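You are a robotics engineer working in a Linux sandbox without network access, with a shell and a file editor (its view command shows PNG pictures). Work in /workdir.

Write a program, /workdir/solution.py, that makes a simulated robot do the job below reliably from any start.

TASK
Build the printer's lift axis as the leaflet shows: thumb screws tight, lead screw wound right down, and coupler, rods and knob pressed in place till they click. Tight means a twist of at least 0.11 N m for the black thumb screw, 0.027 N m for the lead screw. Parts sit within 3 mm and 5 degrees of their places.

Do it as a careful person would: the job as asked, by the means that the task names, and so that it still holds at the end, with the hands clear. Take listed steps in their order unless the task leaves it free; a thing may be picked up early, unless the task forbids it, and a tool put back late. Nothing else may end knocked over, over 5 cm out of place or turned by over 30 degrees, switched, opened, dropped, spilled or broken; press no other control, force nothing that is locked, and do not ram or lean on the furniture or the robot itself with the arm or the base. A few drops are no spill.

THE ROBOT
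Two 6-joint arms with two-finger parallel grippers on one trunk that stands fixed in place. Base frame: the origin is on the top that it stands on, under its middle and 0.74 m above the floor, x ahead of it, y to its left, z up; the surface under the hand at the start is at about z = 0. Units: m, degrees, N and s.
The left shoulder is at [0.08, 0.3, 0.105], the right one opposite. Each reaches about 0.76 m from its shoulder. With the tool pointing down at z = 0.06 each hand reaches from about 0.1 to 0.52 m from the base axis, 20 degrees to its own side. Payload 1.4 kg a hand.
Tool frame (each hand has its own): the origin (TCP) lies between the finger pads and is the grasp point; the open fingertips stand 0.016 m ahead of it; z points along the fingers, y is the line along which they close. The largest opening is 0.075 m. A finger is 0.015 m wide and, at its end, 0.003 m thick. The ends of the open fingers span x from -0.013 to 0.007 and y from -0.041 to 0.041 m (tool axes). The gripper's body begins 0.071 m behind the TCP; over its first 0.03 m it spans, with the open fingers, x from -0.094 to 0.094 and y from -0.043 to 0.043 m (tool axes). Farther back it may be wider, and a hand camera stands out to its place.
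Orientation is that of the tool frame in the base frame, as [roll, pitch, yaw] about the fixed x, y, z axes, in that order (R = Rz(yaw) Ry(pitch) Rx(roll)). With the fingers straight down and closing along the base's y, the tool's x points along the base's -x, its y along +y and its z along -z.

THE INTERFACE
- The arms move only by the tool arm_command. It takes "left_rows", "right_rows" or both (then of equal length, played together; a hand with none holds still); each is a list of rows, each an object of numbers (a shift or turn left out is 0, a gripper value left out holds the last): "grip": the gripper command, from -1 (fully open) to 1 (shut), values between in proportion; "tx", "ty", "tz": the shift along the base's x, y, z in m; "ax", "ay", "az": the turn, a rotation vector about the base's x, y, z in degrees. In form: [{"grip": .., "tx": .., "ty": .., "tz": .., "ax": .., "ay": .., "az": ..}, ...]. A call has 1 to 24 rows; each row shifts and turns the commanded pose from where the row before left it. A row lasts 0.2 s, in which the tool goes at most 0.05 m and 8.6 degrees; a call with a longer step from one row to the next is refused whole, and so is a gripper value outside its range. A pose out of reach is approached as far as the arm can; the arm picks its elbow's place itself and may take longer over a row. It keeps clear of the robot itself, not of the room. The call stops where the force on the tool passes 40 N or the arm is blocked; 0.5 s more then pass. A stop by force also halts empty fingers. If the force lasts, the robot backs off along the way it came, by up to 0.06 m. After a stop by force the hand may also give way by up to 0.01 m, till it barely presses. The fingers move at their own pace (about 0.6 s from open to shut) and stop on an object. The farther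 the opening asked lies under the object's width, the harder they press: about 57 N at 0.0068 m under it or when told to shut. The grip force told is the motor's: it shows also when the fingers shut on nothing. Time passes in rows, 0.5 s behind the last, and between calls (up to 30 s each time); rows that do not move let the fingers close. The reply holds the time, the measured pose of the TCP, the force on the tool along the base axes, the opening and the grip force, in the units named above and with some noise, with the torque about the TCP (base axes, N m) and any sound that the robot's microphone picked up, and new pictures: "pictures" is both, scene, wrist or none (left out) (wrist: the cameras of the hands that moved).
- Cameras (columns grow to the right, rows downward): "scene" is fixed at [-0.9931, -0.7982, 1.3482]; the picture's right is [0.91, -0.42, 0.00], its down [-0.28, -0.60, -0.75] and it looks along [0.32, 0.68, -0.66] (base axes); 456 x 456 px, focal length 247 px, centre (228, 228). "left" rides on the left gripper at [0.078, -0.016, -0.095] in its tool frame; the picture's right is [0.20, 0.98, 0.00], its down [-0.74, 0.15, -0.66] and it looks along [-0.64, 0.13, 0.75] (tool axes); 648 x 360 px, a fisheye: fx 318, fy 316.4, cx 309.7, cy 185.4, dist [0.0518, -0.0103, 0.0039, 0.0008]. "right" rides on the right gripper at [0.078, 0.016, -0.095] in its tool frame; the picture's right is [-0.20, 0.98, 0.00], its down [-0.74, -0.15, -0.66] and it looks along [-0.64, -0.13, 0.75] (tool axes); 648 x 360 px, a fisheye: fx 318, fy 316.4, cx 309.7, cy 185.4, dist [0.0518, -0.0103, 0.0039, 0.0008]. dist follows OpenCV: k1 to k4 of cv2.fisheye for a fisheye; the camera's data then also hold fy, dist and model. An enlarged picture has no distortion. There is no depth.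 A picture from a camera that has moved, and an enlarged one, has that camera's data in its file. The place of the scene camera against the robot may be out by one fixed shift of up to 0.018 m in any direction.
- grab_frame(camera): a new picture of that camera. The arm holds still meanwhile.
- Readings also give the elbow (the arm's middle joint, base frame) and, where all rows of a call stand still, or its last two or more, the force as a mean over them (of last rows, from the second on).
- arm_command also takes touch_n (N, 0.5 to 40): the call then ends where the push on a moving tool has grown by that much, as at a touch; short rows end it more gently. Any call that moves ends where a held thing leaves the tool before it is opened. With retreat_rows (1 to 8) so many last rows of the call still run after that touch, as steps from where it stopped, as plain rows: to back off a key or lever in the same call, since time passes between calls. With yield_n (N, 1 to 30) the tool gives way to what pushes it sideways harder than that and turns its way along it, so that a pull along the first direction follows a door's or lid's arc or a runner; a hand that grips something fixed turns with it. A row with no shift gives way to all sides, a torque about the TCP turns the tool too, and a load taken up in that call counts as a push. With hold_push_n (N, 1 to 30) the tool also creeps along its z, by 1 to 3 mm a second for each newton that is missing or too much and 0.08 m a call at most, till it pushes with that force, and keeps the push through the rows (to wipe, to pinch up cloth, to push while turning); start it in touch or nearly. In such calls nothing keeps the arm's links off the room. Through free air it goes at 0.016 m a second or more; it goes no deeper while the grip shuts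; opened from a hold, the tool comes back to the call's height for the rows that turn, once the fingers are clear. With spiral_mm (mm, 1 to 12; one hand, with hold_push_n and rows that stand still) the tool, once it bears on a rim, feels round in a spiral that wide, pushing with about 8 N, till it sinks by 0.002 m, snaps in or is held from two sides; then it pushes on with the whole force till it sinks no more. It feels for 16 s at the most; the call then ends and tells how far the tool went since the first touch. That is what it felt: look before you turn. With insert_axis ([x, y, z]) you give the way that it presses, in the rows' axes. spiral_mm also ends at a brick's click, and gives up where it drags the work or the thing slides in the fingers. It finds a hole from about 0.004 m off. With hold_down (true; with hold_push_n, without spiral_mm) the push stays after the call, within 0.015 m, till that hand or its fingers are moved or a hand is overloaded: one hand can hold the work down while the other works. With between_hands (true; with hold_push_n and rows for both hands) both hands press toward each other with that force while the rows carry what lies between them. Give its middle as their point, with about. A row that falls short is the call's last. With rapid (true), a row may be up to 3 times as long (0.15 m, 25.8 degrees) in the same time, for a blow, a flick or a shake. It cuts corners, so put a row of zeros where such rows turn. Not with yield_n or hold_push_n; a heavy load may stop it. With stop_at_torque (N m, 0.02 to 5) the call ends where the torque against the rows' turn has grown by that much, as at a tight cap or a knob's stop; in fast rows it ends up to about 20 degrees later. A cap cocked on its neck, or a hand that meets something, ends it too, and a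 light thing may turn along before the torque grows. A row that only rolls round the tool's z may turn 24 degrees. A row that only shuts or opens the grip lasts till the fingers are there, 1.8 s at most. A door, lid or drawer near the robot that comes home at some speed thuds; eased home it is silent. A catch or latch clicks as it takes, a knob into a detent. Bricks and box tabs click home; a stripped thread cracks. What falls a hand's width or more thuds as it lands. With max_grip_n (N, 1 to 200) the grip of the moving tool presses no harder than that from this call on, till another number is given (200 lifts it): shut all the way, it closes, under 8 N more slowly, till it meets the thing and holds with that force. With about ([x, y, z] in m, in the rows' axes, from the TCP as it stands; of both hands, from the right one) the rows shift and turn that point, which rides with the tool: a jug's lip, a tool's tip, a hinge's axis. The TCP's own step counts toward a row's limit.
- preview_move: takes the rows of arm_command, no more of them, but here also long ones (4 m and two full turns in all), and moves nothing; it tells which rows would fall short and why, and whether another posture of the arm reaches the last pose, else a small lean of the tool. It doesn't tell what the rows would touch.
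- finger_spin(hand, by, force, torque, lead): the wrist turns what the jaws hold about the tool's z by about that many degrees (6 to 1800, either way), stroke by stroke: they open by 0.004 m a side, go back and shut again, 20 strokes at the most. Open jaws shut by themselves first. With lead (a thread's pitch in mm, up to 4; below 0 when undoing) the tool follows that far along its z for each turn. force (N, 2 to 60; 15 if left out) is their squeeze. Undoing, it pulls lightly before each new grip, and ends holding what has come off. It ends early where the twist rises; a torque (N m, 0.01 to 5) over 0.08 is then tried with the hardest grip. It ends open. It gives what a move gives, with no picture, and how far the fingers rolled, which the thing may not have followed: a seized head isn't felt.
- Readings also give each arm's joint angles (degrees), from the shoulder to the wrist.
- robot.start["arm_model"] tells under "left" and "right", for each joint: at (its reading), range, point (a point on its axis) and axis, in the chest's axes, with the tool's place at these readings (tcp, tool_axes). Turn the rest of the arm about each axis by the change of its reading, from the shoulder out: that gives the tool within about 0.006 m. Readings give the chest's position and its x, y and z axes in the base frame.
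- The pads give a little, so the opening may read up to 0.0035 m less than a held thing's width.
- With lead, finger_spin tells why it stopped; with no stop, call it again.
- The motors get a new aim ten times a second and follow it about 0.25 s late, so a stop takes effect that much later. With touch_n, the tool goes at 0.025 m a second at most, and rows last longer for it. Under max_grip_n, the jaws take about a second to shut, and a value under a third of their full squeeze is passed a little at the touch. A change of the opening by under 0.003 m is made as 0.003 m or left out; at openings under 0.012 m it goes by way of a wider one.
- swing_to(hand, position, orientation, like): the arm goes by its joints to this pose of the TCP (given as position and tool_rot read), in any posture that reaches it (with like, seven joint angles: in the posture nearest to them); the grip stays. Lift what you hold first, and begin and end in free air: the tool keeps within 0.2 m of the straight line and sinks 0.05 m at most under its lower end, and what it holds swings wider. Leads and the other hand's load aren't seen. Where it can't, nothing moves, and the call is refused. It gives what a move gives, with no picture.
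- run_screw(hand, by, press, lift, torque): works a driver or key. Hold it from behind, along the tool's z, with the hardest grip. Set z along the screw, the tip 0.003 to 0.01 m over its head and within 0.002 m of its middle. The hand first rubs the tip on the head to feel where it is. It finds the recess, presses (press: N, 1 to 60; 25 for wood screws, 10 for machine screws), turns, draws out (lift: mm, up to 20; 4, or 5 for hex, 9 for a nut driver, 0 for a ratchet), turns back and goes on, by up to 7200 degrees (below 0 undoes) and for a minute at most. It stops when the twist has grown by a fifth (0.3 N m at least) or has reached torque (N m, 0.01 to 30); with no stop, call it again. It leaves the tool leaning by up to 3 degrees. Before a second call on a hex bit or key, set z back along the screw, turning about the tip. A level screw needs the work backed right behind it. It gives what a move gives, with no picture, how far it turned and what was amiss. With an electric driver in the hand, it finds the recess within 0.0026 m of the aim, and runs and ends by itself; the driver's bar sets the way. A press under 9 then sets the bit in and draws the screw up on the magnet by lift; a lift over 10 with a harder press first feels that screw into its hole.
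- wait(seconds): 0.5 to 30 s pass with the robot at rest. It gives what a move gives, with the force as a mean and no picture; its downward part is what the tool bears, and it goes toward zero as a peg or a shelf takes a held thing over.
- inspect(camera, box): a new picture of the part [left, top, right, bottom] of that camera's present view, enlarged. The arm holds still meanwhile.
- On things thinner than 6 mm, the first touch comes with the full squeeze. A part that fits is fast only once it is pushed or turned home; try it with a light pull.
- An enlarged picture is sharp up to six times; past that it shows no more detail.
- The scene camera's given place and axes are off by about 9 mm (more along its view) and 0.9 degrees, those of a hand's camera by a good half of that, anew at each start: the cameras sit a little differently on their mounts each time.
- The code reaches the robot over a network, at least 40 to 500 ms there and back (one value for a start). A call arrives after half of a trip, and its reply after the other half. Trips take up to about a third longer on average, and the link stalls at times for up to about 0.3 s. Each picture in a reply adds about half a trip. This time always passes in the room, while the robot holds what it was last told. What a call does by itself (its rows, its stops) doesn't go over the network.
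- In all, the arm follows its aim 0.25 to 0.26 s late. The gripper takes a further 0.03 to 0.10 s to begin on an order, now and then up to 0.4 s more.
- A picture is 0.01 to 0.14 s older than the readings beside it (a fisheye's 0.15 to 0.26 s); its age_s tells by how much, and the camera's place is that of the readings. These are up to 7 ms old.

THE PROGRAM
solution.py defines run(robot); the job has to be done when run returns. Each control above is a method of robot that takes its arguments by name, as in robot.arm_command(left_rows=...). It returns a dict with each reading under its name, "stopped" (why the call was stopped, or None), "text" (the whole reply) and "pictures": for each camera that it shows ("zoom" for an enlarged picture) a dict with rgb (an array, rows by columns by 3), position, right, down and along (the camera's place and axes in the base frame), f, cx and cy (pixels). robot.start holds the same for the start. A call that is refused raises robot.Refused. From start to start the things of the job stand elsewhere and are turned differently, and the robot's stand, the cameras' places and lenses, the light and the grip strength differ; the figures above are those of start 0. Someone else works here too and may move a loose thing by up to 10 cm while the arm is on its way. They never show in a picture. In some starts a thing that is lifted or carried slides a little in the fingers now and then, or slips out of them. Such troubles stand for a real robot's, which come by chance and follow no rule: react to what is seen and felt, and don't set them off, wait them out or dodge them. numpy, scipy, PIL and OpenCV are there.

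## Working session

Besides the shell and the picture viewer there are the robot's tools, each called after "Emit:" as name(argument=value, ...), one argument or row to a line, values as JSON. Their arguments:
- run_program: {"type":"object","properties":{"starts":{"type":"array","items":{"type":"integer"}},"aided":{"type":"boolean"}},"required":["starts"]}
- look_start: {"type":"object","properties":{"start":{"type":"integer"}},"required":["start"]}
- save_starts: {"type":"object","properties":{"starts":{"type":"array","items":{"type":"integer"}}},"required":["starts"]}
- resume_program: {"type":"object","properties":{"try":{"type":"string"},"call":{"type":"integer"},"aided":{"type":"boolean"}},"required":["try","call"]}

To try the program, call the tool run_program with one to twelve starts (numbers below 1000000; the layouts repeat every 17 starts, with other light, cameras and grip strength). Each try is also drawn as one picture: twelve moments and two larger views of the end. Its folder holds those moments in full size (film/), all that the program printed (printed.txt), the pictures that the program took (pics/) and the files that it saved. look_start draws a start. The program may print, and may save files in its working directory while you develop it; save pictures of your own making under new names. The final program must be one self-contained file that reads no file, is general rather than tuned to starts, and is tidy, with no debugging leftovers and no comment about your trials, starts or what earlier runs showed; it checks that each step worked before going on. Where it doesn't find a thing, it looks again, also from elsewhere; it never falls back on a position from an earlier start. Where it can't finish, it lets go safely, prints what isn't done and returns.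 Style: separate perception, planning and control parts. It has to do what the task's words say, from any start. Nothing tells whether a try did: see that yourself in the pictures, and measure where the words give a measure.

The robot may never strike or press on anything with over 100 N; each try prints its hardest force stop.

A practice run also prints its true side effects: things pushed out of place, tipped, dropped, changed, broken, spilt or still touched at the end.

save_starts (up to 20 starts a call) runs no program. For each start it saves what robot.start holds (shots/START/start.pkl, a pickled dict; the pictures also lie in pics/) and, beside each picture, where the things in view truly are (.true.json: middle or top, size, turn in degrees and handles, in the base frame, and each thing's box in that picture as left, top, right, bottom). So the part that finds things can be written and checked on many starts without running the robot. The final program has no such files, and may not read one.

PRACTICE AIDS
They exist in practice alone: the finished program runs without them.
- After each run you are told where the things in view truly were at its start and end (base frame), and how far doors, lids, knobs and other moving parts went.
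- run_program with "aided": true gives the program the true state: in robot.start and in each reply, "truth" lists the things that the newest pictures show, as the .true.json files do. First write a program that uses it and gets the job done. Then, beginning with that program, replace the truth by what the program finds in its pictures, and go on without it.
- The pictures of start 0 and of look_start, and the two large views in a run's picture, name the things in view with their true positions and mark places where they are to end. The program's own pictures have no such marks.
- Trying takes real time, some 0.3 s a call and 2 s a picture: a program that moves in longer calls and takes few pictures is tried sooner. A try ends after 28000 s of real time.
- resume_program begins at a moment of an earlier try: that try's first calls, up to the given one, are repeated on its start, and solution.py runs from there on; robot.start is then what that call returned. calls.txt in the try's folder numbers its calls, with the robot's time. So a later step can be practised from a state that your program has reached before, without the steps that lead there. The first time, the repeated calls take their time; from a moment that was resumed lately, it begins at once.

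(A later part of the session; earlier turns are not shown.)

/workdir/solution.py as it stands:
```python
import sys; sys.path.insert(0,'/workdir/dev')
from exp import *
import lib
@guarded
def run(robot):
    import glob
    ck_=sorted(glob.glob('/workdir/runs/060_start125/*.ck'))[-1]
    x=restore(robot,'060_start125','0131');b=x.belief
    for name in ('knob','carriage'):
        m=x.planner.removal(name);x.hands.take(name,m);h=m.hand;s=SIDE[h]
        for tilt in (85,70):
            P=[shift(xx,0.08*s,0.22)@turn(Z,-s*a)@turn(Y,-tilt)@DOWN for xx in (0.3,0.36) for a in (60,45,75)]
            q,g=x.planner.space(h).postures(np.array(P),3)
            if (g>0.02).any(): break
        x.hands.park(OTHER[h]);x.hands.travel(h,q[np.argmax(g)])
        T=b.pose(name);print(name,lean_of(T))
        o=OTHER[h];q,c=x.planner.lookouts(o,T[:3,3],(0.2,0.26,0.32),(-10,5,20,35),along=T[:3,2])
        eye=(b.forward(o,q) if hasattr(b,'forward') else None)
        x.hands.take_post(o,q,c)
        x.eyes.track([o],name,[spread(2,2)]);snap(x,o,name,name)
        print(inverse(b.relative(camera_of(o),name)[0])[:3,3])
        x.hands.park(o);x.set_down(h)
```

```bash
cd /workdir/dev; ls; cat rs.sh; cat harness.py; wc -l src/*; ls ../runs | tail -20
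```

```text
__pycache__
base0.py
bore.py
build.py
built_059.py
chains.py
dimfit.py
dims2.py
e1.py
ed.py
errfit.py
errfit2.py
exp.py
exp_old.py
fingfit.py
fits
footfit.py
footposes.pkl
fv.py
handview.py
harness.py
held_a.pkl
hl.py
ident.py
ident2.py
kin.py
lay.py
lg
lib.py
log.txt
ml.py
mon.sh
mont.py
plancheck.py
reach.py
refit.py
rs.sh
src
st.py
stats.py
sv.py
svposes.py
t.py
t1.py
t2.py
why.py
#!/bin/bash
# rs.sh RUN CK [hook code] : writes a resume script
cat > /workdir/solution.py <<EOF
import sys; sys.path.insert(0,'/workdir/dev')
from exp import *
import lib
@guarded
def run(robot):
    x=restore(robot,'$1','$2');${3:-pass}
    x.run();TRACE.say('END',note(x))
EOF
import sys; sys.path.insert(0,'/workdir/dev')
from exp import *
@guarded
def run(robot):
    x=setup(robot);x.run();TRACE.say('END',note(x))
   131 src/a_geometry.py
   118 src/b_shapes.py
   175 src/b_tparts.py
   177 src/c_robot.py
   266 src/d_edges.py
   176 src/e_belief.py
   429 src/f_eyes.py
   149 src/f_map.py
   218 src/g_plan.py
   449 src/g_tgrasp.py
   211 src/h_control.py
   467 src/i_skills.py
   330 src/j_find.py
   285 src/j_job.py
  3581 total
055_start5
055_start8
055_start9
056_start17
056_start40
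056_start47
056_start59
057_start8
058_start8
059_start100
059_start110
060_start120
060_start121
060_start122
060_start123
060_start124
060_start125
060_start126
060_start127
061_start125
```

```bash
cd /workdir/dev; ./rs.sh 060_start120 1073; cat exp.py; cat src/j_job.py
```

```text
"""dev helpers for aided experiments"""
from lib import *
class X_: pass
def setup(robot):
    TRACE.open();x=Job(robot);TRACE.link=x.link;TRACE.truth=robot.start.get('truth',[]);TRACE.seen.append(TRACE.truth);TRACE.note=note
    return x
def layout_truth(s):
    import glob;u=[]
    for f in sorted(glob.glob('/workdir/shots/%d/pics/*.true.json'%(s%17))):
        d=json.load(open(f));d=d if isinstance(d,list) else d.get('things',d)
        u+=[t for t in d if not any(t['name']==v['name'] and norm(np.subtract(t['centre'],v['centre']))<0.005 for v in u)]
    return u
def all_truth():
    u=[]
    for d in TRACE.seen[::-1]:
        for k in set(t['name'] for t in d):
            have=[v for v in u if v['name']==k];most=2 if k in('black thumb screw','guide rod','stop sleeve','brass bushing','leaflet') else 1
            for t in d:
                if t['name']==k and sum(v['name']==k for v in u)<most and not any(norm(np.subtract(t['centre'],v['centre']))<0.02 for v in have): u.append(t)
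    return u
def true_pose(t):
    k=TRUE[t['name']];T=on_table(*t['centre'][:2],t['yaw']+90*(k=='strap'),t['centre'][2])@turn(Y,t['tilt'])
    return T@shift(*-middle_of(k))
def from_truth(x,truth):
    b=x.belief;x.planner.clutter=[]
    for t in truth:
        if t['name'] in TRUE:
            k=TRUE[t['name']];n=k
            if k in('screw','rod','sleeve','bushing'): n=k+(' 2' if k+' 1' in b.local else ' 1')
            if k=='foot' and k in b.local: continue
            T=true_pose(t)
            if t['tilt']==0 and k not in('rod','lead screw','screw'): T[2,3]=0
            b.put(n,'base',T,resting_doubts(n,T)[0]*6)
        elif t['name']=='leaflet': x.planner.clutter.append(Block(on_table(*t['centre'][:2],t['yaw'],t['centre'][2]),np.array(t['size'])/2))
        else: x.planner.clutter.append(Block(on_table(*t['centre'][:2],t['yaw'],t['centre'][2]),np.array(t['size'])/2))
    if not any(t['name']=='leaflet' for t in truth): x.planner.clutter.append(Block(shift(0.6,0.3,0.13),(0.1,0.45,0.135)))
    L=b.pose('lead screw');b.put('stand','base',on_table(L[0,3],L[1,3],90),spread([2,2,0.2],[0.1,0.1,0.5]))
def lift(x):
    for h in HANDS:
        a=x.arms[h];p=a.pose()[:3,3]
        a.glide(shift(p[0],p[1],0.14)@turn(Y,-3)@frame(a.pose()[:3,:3]),rest=0);a.glide(shift(p[0]-0.01,p[1],0.23)@turn(Y,-20)@frame(a.pose()[:3,:3]),pace=1,rest=0)
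        a.glide(shift(min(p[0],0.26),p[1],0.23)@frame(a.pose()[:3,:3]),pace=1,rest=0)
def calibrate(x,h,n=7):
    b=x.belief;x.eyes.measure_fingers(h)
    F=b.pose('foot')[:3,3]+[0,0,0.02];sp=x.planner.space(h)
    P=viewing_poses(b.local[camera_of(h)],F,[0.2,0.26,0.32],[40,50,60,70,80],np.arange(0,360,10),[14],[-25,0,25]);q,g=sp.postures(P,6)
    ok=(g>=0.0299)&(P[:,2,3]>0.115)&(P[:,0,3]<0.33);q=q[ok];P=P[ok];w=np.array([1,1,1,1,1,0.6])
    first=np.argmax(P[:,2,3]-0.001*np.linalg.norm(q-x.arms[h].joints(),axis=1));ch=[first]
    while len(ch)<n: ch.append(np.argmax(cdist(q*w,q[ch]*w).min(1)))
    order=[ch.pop(0)]
    while ch: order.append(ch.pop(int(np.argmin(cdist(q[[order[-1]]],q[ch])[0]))))
    for k,i in enumerate(order):
        x.hands.travel(h,q[i],0.028)
        if k==0:
            v=x.eyes.wide(h);T=b.relative(camera_of(h),'foot')[0]
            m=(likeness('teal',v.tones(cv2.blur(v.smooth,(3,3))))>0.5).astype(np.uint8);_,lab,stt,cen=cv2.connectedComponentsWithStats(m)
            c0=v.project(apply(T,[0,0,0.02]));j=1+np.argmax(stt[1:,4]/(100+np.linalg.norm(cen[1:]-c0,axis=1)))
            G=frame(Rotation.from_rotvec(np.cross(v.rays(c0),v.rays(cen[j]))).as_matrix())@T
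            b.constrain(camera_of(h),'foot',G,np.linalg.inv(spread(6,10)))
        x.eyes.measure(h,'foot')
    report(x,h)
def report(x,h):
    b=x.belief;TRACE.say(h,'errors',b.errors[h].round(2).tolist(),'mount',b.local[camera_of(h)][:3,3].round(4),'sd',np.sqrt(np.diag(b.relative('base',h)[2])).round(4))
def truth_of(x,name):
    p=apply(x.belief.pose(name),middle_of(name));c=[t for t in TRACE.truth if TRUE.get(t['name'])==kind_of(name)]
    if not c: return None
    t=min(c,key=lambda t:norm(t['centre']-p));return (t['centre'],t['yaw'],t['tilt'],'est',p.round(4).tolist(),round(yaw_of(x.belief.pose(name)),1),round(lean_of(x.belief.pose(name)),1))
def snap(x,h,name,tag):
    b=x.belief;T=b.relative(camera_of(h),name)[0];c=corners_of(shape_of(name));v=x.eyes.close(h,apply(T,c+0.012*np.sign(c-middle_of(name))))
    if v is not None: cv2.imwrite(tag+'.jpg',v.rgb[::-1,::-1,::-1])

def save(x,name):
    r=x.link.robot;x.link.robot=None;pickle.dump((x,TRACE.calls),open(name+'.ck','wb'));x.link.robot=r;TRACE.say('CHECKPOINT',name,TRACE.calls)
def restore(robot,run,name):
    TRACE.open();x,TRACE.calls=pickle.load(open(rundir(run)+'/'+name+'.ck','rb'));x.link.robot=robot;TRACE.note=note;TRACE.link=x.link;TRACE.truth=robot.start.get('truth',[])
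    return patch(x)
def guarded(f):
    import traceback
    def run(robot):
        try: f(robot)
        except Exception: TRACE.say('CRASH',traceback.format_exc());print(traceback.format_exc()[-300:])
    return run
def steps(x,names):
    for n in names:
        for k in range(3):
            try:
                if n not in x.belief.local: raise Missing(n)
                h=x.belief.parent[n] if x.belief.parent[n] in HANDS else x.job.fetch(n);break
            except Missing as e: TRACE.say('MISSING',e);x.job.finder.search(n)
            except Setback as e: TRACE.say('SETBACK',e)
        else: raise Setback('gave up')
        save(x,'held '+n)
        x.job.put(h,n,SEATS[n]);TRACE.say('truth',n,truth_of(x,n),truth_of(x,'foot'))
        save(x,n)
def note(j):
    """true misfits of the parts on the foot (newest truth)"""
    tr=all_truth();F=[t for t in tr if t['name']=='axis foot'];out=[]
    if not F or 'foot' not in j.belief.local: return ''
    F=F[0];T=on_table(*F['centre'][:2],F['yaw'])
    if abs(wrap(yaw_of(j.belief.pose('foot'))-F['yaw']))>90: T=T@turn(Z,180)
    for n in [n for n in SEATS if j.belief.parent.get(n)=='foot'][-2:]:
        p=apply(T@SEATS[n].pose,middle_of(n));c=[t for t in tr if TRUE.get(t['name'])==kind_of(n)]
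        if c: t=min(c,key=lambda t:norm(t['centre']-p));out.append('%s %s/%d'%(n,((t['centre']-p)*1e3).round().astype(int).tolist(),t['tilt']))
    if len(j.steps)>1 and j.steps[0][0].startswith('turn the foot'): compare(j)
    return 'foot %s %d | '%(F['centre'][:2],F['yaw'])+' | '.join(out)
def compare(x):
    b=x.belief;tr=all_truth();out=[]
    for n in b.parts():
        p=apply(b.pose(n),middle_of(n));c=[t for t in tr if TRUE.get(t['name'])==kind_of(n)]
        if c: t=min(c,key=lambda t:norm(t['centre']-p));out.append('%s %s %d/%d'%(n,((p-t['centre'])*1e3).round().astype(int).tolist(),lean_of(b.pose(n)),t['tilt']))
    TRACE.say('COMPARE',' | '.join(out),'ABSENT',[n for n in SEATS if n not in b.local])
def ck(run,n=None):
    f=rundir(run)+'/%s.ck'%n if n else sorted(__import__('glob').glob(rundir(run)+'/*.ck'))[-1]
    x,_=pickle.load(open(f,'rb'));return patch(x)
def patch(x):
    if not hasattr(x.belief,'unlucky'): x.belief.unlucky={h:[] for h in HANDS}
    if not hasattr(x.belief,'shyness'): x.belief.shyness=0.0
    if not hasattr(x.finder,'disturbed'): x.finder.disturbed=set()
    if not hasattr(x.belief,'trodden'): x.belief.trodden={h:[] for h in HANDS}
    x.planner.margins=MARGINS[0]
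    if not hasattr(x.finder,'rolling'): x.finder.rolling={};x.finder.link=x.link;x.finder.shots=[]
    if not hasattr(x.finder,'glances'): x.finder.glances=[]
    for a in x.hands.arms.values():
        if not hasattr(a,'astray'): a.astray=False
    if not hasattr(x.finder,'table_ends'): x.finder.table_ends=(-9,9)
    return x
def start_number(): return int(__import__('os').getcwd().split('start')[-1].split('_')[0])
def slippery(seed,share=1.0):
    """dev: make the belief wrong as if the part had slid"""
    rng=np.random.default_rng(seed);take=Hands.take
    def bad(self,name,move):
        take(self,name,move)
        if name=='foot' or rng.uniform()>share: return
        b=self.belief;down=rng.uniform(2,12 if is_long(name) else 5.5)*MM;side=rng.uniform(-3,3)*MM;ang=rng.uniform(1,6)*rng.choice([-1,1])
        old=b.local[name];b.local[name]=shift(*PINCH)@shift(side,0,0)@turn(Y,ang)@shift(*-PINCH)@old@shift(z=down)
        TRACE.say('FAKE SLIDE',name,'to find',(to_twist(inverse(b.local[name])@old)*[1e3,1e3,1e3,57.3,57.3,57.3]).round(1))
    Hands.take=bad
def dropping(seed,share=1.0,kinds=None,at=None,weak=0.5):
    """dev: loosen the grip for a moment during a carry, once for each part"""
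    rng=np.random.default_rng(seed);travel=Hands.travel;done=set()
    def bad(self,hand,q,berth=0.018):
        name=self.belief.held_by(hand);arm=self.arms[hand]
        if name and name!='foot' and name not in done and (kinds is None or kind_of(name) in kinds):
            done.add(name);route=self.planner.space(hand).route(arm.joints(),q,berth)
            if rng.uniform()<share and route is not None:
                P=np.vstack([arm.joints(),route]);L=np.r_[0,np.cumsum(np.linalg.norm(np.diff(P,axis=0)*JOINT_SWEEP,axis=1))];s=L[-1]*(at or rng.uniform(0.1,0.95))
                k=np.searchsorted(L,s);mid=np.array([np.interp(s,L,j) for j in P.T])
                for p in [*P[1:k],mid]: arm.follow([p],0.6,rest=0)
                TRACE.say('FAKE DROP',name,'from',self.belief.pose(name)[:3,3].round(3),'foot',self.belief.pose('foot')[:2,3].round(3))
                if is_long(name) and rng.uniform()<weak: arm.grip(0.0,1);self.link.call('wait',seconds=1.0)
                else: arm.grip(self.hold[hand].width+0.004,200)
                arm.grip(0.0,200)
                if arm.opening()<0.5*self.hold[hand].width: raise Setback('left the tool')
                for p in P[k:]: arm.follow([p],0.6,rest=0)
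                return
        travel(self,hand,q,berth)
    Hands.travel=bad


# ======================================================================================
# The job
# ======================================================================================

TRIES = 14
MISHAPS = (Setback, ArithmeticError, LookupError, ValueError)


class Job:
    """The steps of the leaflet, each checked and tried again after a setback."""

    def __init__(self, robot):
        self.belief = Belief()
        self.link = Link(robot, self.belief)
        self.eyes, self.planner = Eyes(self.link, self.belief), Planner(self.link, self.belief)
        self.hands = Hands(self.link, self.belief, self.eyes, self.planner)
        self.finder = Finder(self.hands)
        self.cameras, self.clicked, self.lost = [], set(), []
        self.steps = [('survey the table', self.finder.survey), ('catch what rolls from the stand', self.catch_rolling),
                      ('find the loose parts', self.finder.take_stock), ('catch what rolls', self.catch_rolling),
                      ('turn the foot into reach', self.ready_foot)]
        for name in SEATS:
            self.steps.append((f'fit the {name}', self.fit, name))
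            if name == 'screw 2':
                self.steps += [('run screw 1 in', self.tighten, 'screw 1', 1), ('tighten screw 2', self.tighten, 'screw 2', 3),
                               ('tighten screw 1', self.tighten, 'screw 1', 3)]
            if name == 'bushing 2':
                self.steps.append(('seat the bushings', self.seat_bushings, 'bushing 1', 'bushing 2'))
            if name == 'lead screw':
                self.steps.append(('wind the lead screw down', self.wind_down, name))

    def run(self):
        try:
            while self.steps:
                TRACE('step', title=self.steps[0][0], job=self)
                self.persist(*self.steps[0][1:])
                self.steps.pop(0)
            print('The lift axis is built.')
        except MISHAPS as mishap:
            print(f'Stopped, as {mishap}. Not done:', ', '.join(step[0] for step in self.steps))
        self.withdraw()

    # ---- Setbacks

    def persist(self, action, *arguments):
        mishap, self.belief.unlucky = None, {hand: [] for hand in HANDS}
        for attempt in range(TRIES):
            try:
                if mishap:
                    self.recover(mishap, attempt)
                return action(*arguments)
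            except MISHAPS as new:
                mishap = new
                TRACE('mishap', error=new)
                for hand in HANDS:
                    self.belief.unlucky[hand].append(self.belief.true_joints(hand))
        raise mishap

    def recover(self, mishap, attempt):
        """Finds what has been dropped or moved, and sets a part down whose grasp does not serve."""
        for hand in HANDS:
            self.hands.arms[hand].find_aim()
            name = self.hands.dropped(hand)
            if name:
                self.note_fall(name)
                self.hands.open_to(hand, self.hands.hold[hand].width + SPARE_TO_LEAVE)
        for hand in HANDS:
            self.free_long_part(hand)
        if isinstance(mishap, Missing):
            self.lost.append(mishap.name)
        while self.lost:
            self.finder.refind(self.lost[0])
            self.lost = [name for name in self.lost if name != self.lost[0]]
        if isinstance(mishap, BadGrasp) or attempt % 3 == 0:
            for hand in HANDS:
                self.set_down(hand)

    def free_long_part(self, hand):
        """A long part may slide far without leaving the fingers; if it has slid into a hole, it is let go there."""
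        name = self.belief.held_by(hand)
        if name and is_long(name):
            self.hands.review(hand, name)
            seat = self.planner.hole_under(name)
            TRACE('review', name=name, pinch=apply(inverse(self.belief.local[name]), PINCH), tilt=180 - lean_of(self.belief.local[name]), at=self.belief.pose(name)[:3, 3], hole=seat and seat.parent)
            if seat:
                Fitting(self.hands, hand, name, seat, in_place=True).release()

    def note_fall(self, name):
        """A part that slips out right above its seat is first looked for there."""
        self.lost.append(name)
        if name in SEATS:
            seat, pose = SEATS[name], self.belief.relative('foot', name)[0]
            if norm((pose - seat.pose)[:2, 3]) < 0.006:
                self.belief.put(name, 'foot', moved(seat.pose, seat.rest * Z), spread([0.7, 0.7, 2], 1))

    def set_down(self, hand):
        name = self.belief.held_by(hand)
        if name:
            seat = self.planner.boldly(self.planner.refuge, hand, name, self.hands.hold[hand])
            if seat is None:
                raise Setback(f'there is no place to set the {name} down')
            self.put(hand, name, seat)

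    def withdraw(self):
        """Empties the hands and takes them clear of the work."""
        for action, hand in itertools.product((self.set_down, self.hands.park), HANDS):
            try:
                self.hands.arms[hand].find_aim()
                self.hands.dropped(hand)
                action(hand)
            except MISHAPS as mishap:
                print(f'The {hand} hand is not clear, as {mishap}.')

    # ---- Steps

    def catch_rolling(self):
        """Brings the parts that roll to rest, first the one that is farthest from the shoulders."""
        if self.finder.rolling and self.finder.shots:
            self.finder.map_clutter()
        away = {name: min(norm(self.belief.pose(name)[:3, 3] - shoulder(hand)) for hand in HANDS) for name in self.finder.rolling}
        for name in sorted(away, key=away.get, reverse=True):
            self.persist(self.bring_to_rest, name)

    def bring_to_rest(self, name):
        if self.belief.parent[name] in HANDS:
            return self.set_down(self.belief.parent[name])
        self.finder.anticipate(name)
        move = self.planner.boldly(self.planner.removal, name)
        TRACE('move', name=name, hand=move and move.hand, cost=move and move.cost, at=self.belief.pose(name)[:3, 3], relay=move and move.seat.pose[:3, 3].round(3).tolist())
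        if move:
            self.hands.take(name, move)
            self.put(move.hand, name, move.seat)

    def ready_foot(self):
        """Shifts and turns the foot a little where the hands could not reach all seats."""
        hand = self.belief.parent['foot']
        if hand in HANDS:
            self.set_down(hand)
        if not self.finder.sight('foot'):
            raise Missing('foot')
        for hand in HANDS:
            self.finder.calibrate(hand, 8)
        site, takes = self.planner.foot_site(), self.planner.takes('foot', self.belief.pose('foot'), hold_of('foot'))
        move = site is not None and self.planner.direct('foot', takes, Seat(site, parent='base'))
        TRACE('site', site=site is not None and (site[:2, 3].round(3), round(yaw_of(site))), move=move and move.cost)
        if move:
            self.hands.take('foot', move)
            self.put(move.hand, 'foot', move.seat)
            if not self.finder.sight('foot'):
                raise Missing('foot')

    def fit(self, name):
        seat = SEATS[name]
        if name not in self.belief.local:
            raise Missing(name)
        if not self.sits(name):
            self.clicked.discard(name)
            self.put(self.fetch(name), name, seat)
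            self.check(name)
        if seat.push and name not in self.clicked:
            self.work_on(name)
            self.check(name)
            if name not in self.clicked:
                raise Setback(f'the {name} does not click')

    def sits(self, name):
        """Whether a part lies on its seat as it should before it is pressed or wound."""
        if self.belief.parent[name] != 'foot':
            return False
        off, angle = self.planner.misfit(name)
        loose = name not in self.clicked and SEATS[name].rest > 0
        return norm(off[:2]) < 0.003 + 0.004 * loose and -0.004 < off[2] < 0.003 + SEATS[name].rest * loose and angle < 4 + 3 * loose

    def check(self, name):
        seen = (kind_of(name) == 'bushing' and self.has_sunk(name) or self.eyes.track(self.cameras, name, SEATED_DOUBTS)
                or self.finder.sight(name, SEATED_DOUBTS))
        TRACE('check', name=name, seen=seen, off=self.planner.misfit(name)[0] * 1e3, angle=self.planner.misfit(name)[1])
        if not seen:
            raise Missing(name)
        if name == 'coupler' and name not in self.clicked:
            self.finder.tell_ends(name)
        if not self.sits(name):
            raise Setback(f'the {name} does not sit in its place')

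    def has_sunk(self, name):
        """Whether a part is seen right down in its seat."""
        before = self.belief.snapshot()
        self.belief.put(name, 'foot', SEATS[name].pose, spread(0.8, [1, 1, 0.01]))
        if self.eyes.track(self.cameras, name, SEATED_DOUBTS[:1]):
            return True
        self.belief.go_back(before)
        return False

    def fetch(self, name):
        """Gets a part into a hand that can bring it to its seat; gives that hand."""
        for _ in range(4):
            if self.belief.parent[name] in HANDS:
                return self.belief.parent[name]
            self.finder.anticipate(name)
            move = self.planner.boldly(self.planner.handier, name)
            part, move = (name, move) if move else self.planner.clearing(name) or (name, None)
            if move is None:
                for near in (name, 'foot'):
                    self.finder.thin_clutter(self.finder.look_over(self.belief.pose(near)[:3, 3] * [1, 1, 0]))
                raise Missing(name)
            TRACE('move', name=part, hand=move.hand, cost=move.cost, tilt=180 - lean_of(move.grasp), pinch=apply(move.grasp, PINCH), relay=move.seat is not SEATS[name] and move.seat.pose[:3, 3].round(3).tolist())
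            neighbours = self.planner.neighbours(part, self.belief.pose(part))
            self.hands.take(part, move)
            if move.seat is not SEATS[name]:
                self.put(move.hand, part, move.seat)
                self.mind(other for other in neighbours if other != name)
        raise Setback(f'the {name} does not come into a good grasp')

    def mind(self, names):
        """Sees to those of some parts that may have been set rolling."""
        for name in names:
            if can_roll(name, self.belief.pose(name)):
                self.finder.refind(name)
        self.catch_rolling()

    def put(self, hand, name, seat):
        fitting = Fitting(self.hands, hand, name, seat)
        fitting.arrive()
        fitting.lower()
        self.finish(fitting)

    def work_on(self, name):
        """Takes hold of a part on its seat, to press or stir it."""
        move = self.planner.boldly(self.planner.pressing, name, SEATS[name])
        if move is None:
            raise Setback(f'no hand can take hold of the {name}')
        TRACE('pressing', name=name, hand=move.hand, cost=move.cost, tilt=180 - lean_of(move.grasp), pinch=apply(move.grasp, PINCH))
        self.hands.grasp(name, move)
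        self.finish(Fitting(self.hands, move.hand, name, SEATS[name], in_place=True), stir=not SEATS[name].push)

    def finish(self, fitting, stir=False):
        try:
            if stir:
                fitting.stir()
            if fitting.seat.push:
                fitting.press()
        finally:
            if fitting.seat.push and fitting.clicked():
                self.clicked.add(fitting.name)
            self.cameras = fitting.cameras
            fitting.release()

    def tighten(self, name, stops):
        self.fit(name)
        with Winding(self.hands, name) as winding:
            winding.till_stopped(stops)
        self.cameras = winding.cameras
        self.belief.loosen(name, spread([0.1, 0.1, 1.5], 0.1))
        self.check(name)
        if winding.height() > 0.003:
            raise Setback(f'the {name} has stopped short of the strap')

    def seat_bushings(self, *names):
        """A bushing that has come to lie on the rim of its hole drops in when the carriage is stirred."""
        for _ in range(3):
            for name in names:
                self.fit(name)
            if all(self.planner.misfit(name)[0][2] < 0.003 for name in names):
                return
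            self.work_on('carriage')
            for name in names:
                self.check(name)
        raise Setback('a bushing does not drop into the carriage')

    def wind_down(self, name):
        self.fit(name)
        allowed = 0.003 if self.planner.misfit(name)[0][2] < 0.003 else 0.0012
        with Winding(self.hands, name) as winding:
            winding.till_slipping()
        if not self.finder.gauge(name, winding.cameras[::-1]):
            raise Setback(f'the thread of the {name} is not to be seen')
        if winding.height() > allowed:
            raise Setback(f'the {name} has stopped short of its place')
        self.belief.put(name, 'foot', SEATS[name].pose, spread(0.3, 0.1))


def run(robot):
    Job(robot).run()
```

Emit:
resume_program(
  try="060_start120",
  call=1073,
  aided=true,
)

```text
start 120: the program ran to its end; ended at 2236 s after 113 calls; force stops 0; side effects: none; picture: runs/062_start120/film.png
truly, at the start (base frame, m): axis foot middle [0.179, 0.1, 0.023], turned -87.0 degrees; lift motor middle [0.118, -0.152, 0.03], turned -88.0 degrees; motor strap middle [0.274, 0.284, 0.004], turned -68.0 degrees; stop sleeve middle [0.285, -0.005, 0.03], turned 16.0 degrees; brass bushing middle [0.366, 0.159, 0.012], turned -54.0 degrees; stop sleeve middle [0.348, 0.11, 0.03], turned 104.0 degrees; brass bushing middle [0.271, 0.131, 0.012], turned -177.0 degrees; lift carriage middle [0.226, -0.231, 0.01], turned -39.0 degrees; top block middle [0.125, -0.04, 0.009], turned 153.0 degrees; black thumb screw middle [0.362, -0.162, 0.026], turned 90.0 degrees; guide rod middle [0.362, -0.036, 0.09], turned 90.0 degrees; black thumb screw middle [0.408, -0.217, 0.006], turned -22.0 degrees; guide rod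 middle [0.362, -0.078, 0.09], turned 90.0 degrees; shaft coupler middle [0.259, 0.2, 0.01], turned 31.0 degrees; lead screw middle [0.362, -0.12, 0.073], turned 90.0 degrees; jog knob middle [0.248, 0.379, 0.009], turned 66.0 degrees
truly, at the end (base frame, m): axis foot middle [0.179, 0.1, 0.023], turned -90.0 degrees; motor strap middle [0.179, 0.1, 0.05], turned -90.0 degrees; stop sleeve middle [0.179, 0.143, 0.058], turned 45.0 degrees; brass bushing middle [0.18, 0.059, 0.101], turned -80.0 degrees; stop sleeve middle [0.18, 0.058, 0.058], turned 118.0 degrees; brass bushing middle [0.179, 0.143, 0.101], turned 169.0 degrees; lift carriage middle [0.179, 0.101, 0.098], turned 90.0 degrees; top block middle [0.179, 0.101, 0.175], turned -90.0 degrees; guide rod middle [0.179, 0.142, 0.093], turned -149.0 degrees; shaft coupler middle [0.179, 0.1, 0.069], turned 151.0 degrees; lead screw middle [0.179, 0.101, 0.138], turned 105.0 degrees; jog knob middle [0.179, 0.101, 0.202], turned -54.0 degrees; output carrier middle [0.197, 0.485, 0.018], turned -105.0 degrees; output bearing middle [0.267, 0.472, 0.004], turned 90.0 degrees; filament drive wheel middle [0.33, 0.472, 0.009], turned 90.0 degrees; ring gear middle [0.214, 0.576, 0.015], turned -82.0 degrees
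The lift axis is built.
```

```bash
cd /workdir; cp dev/harness.py solution.py
```

```text
(no output)
```

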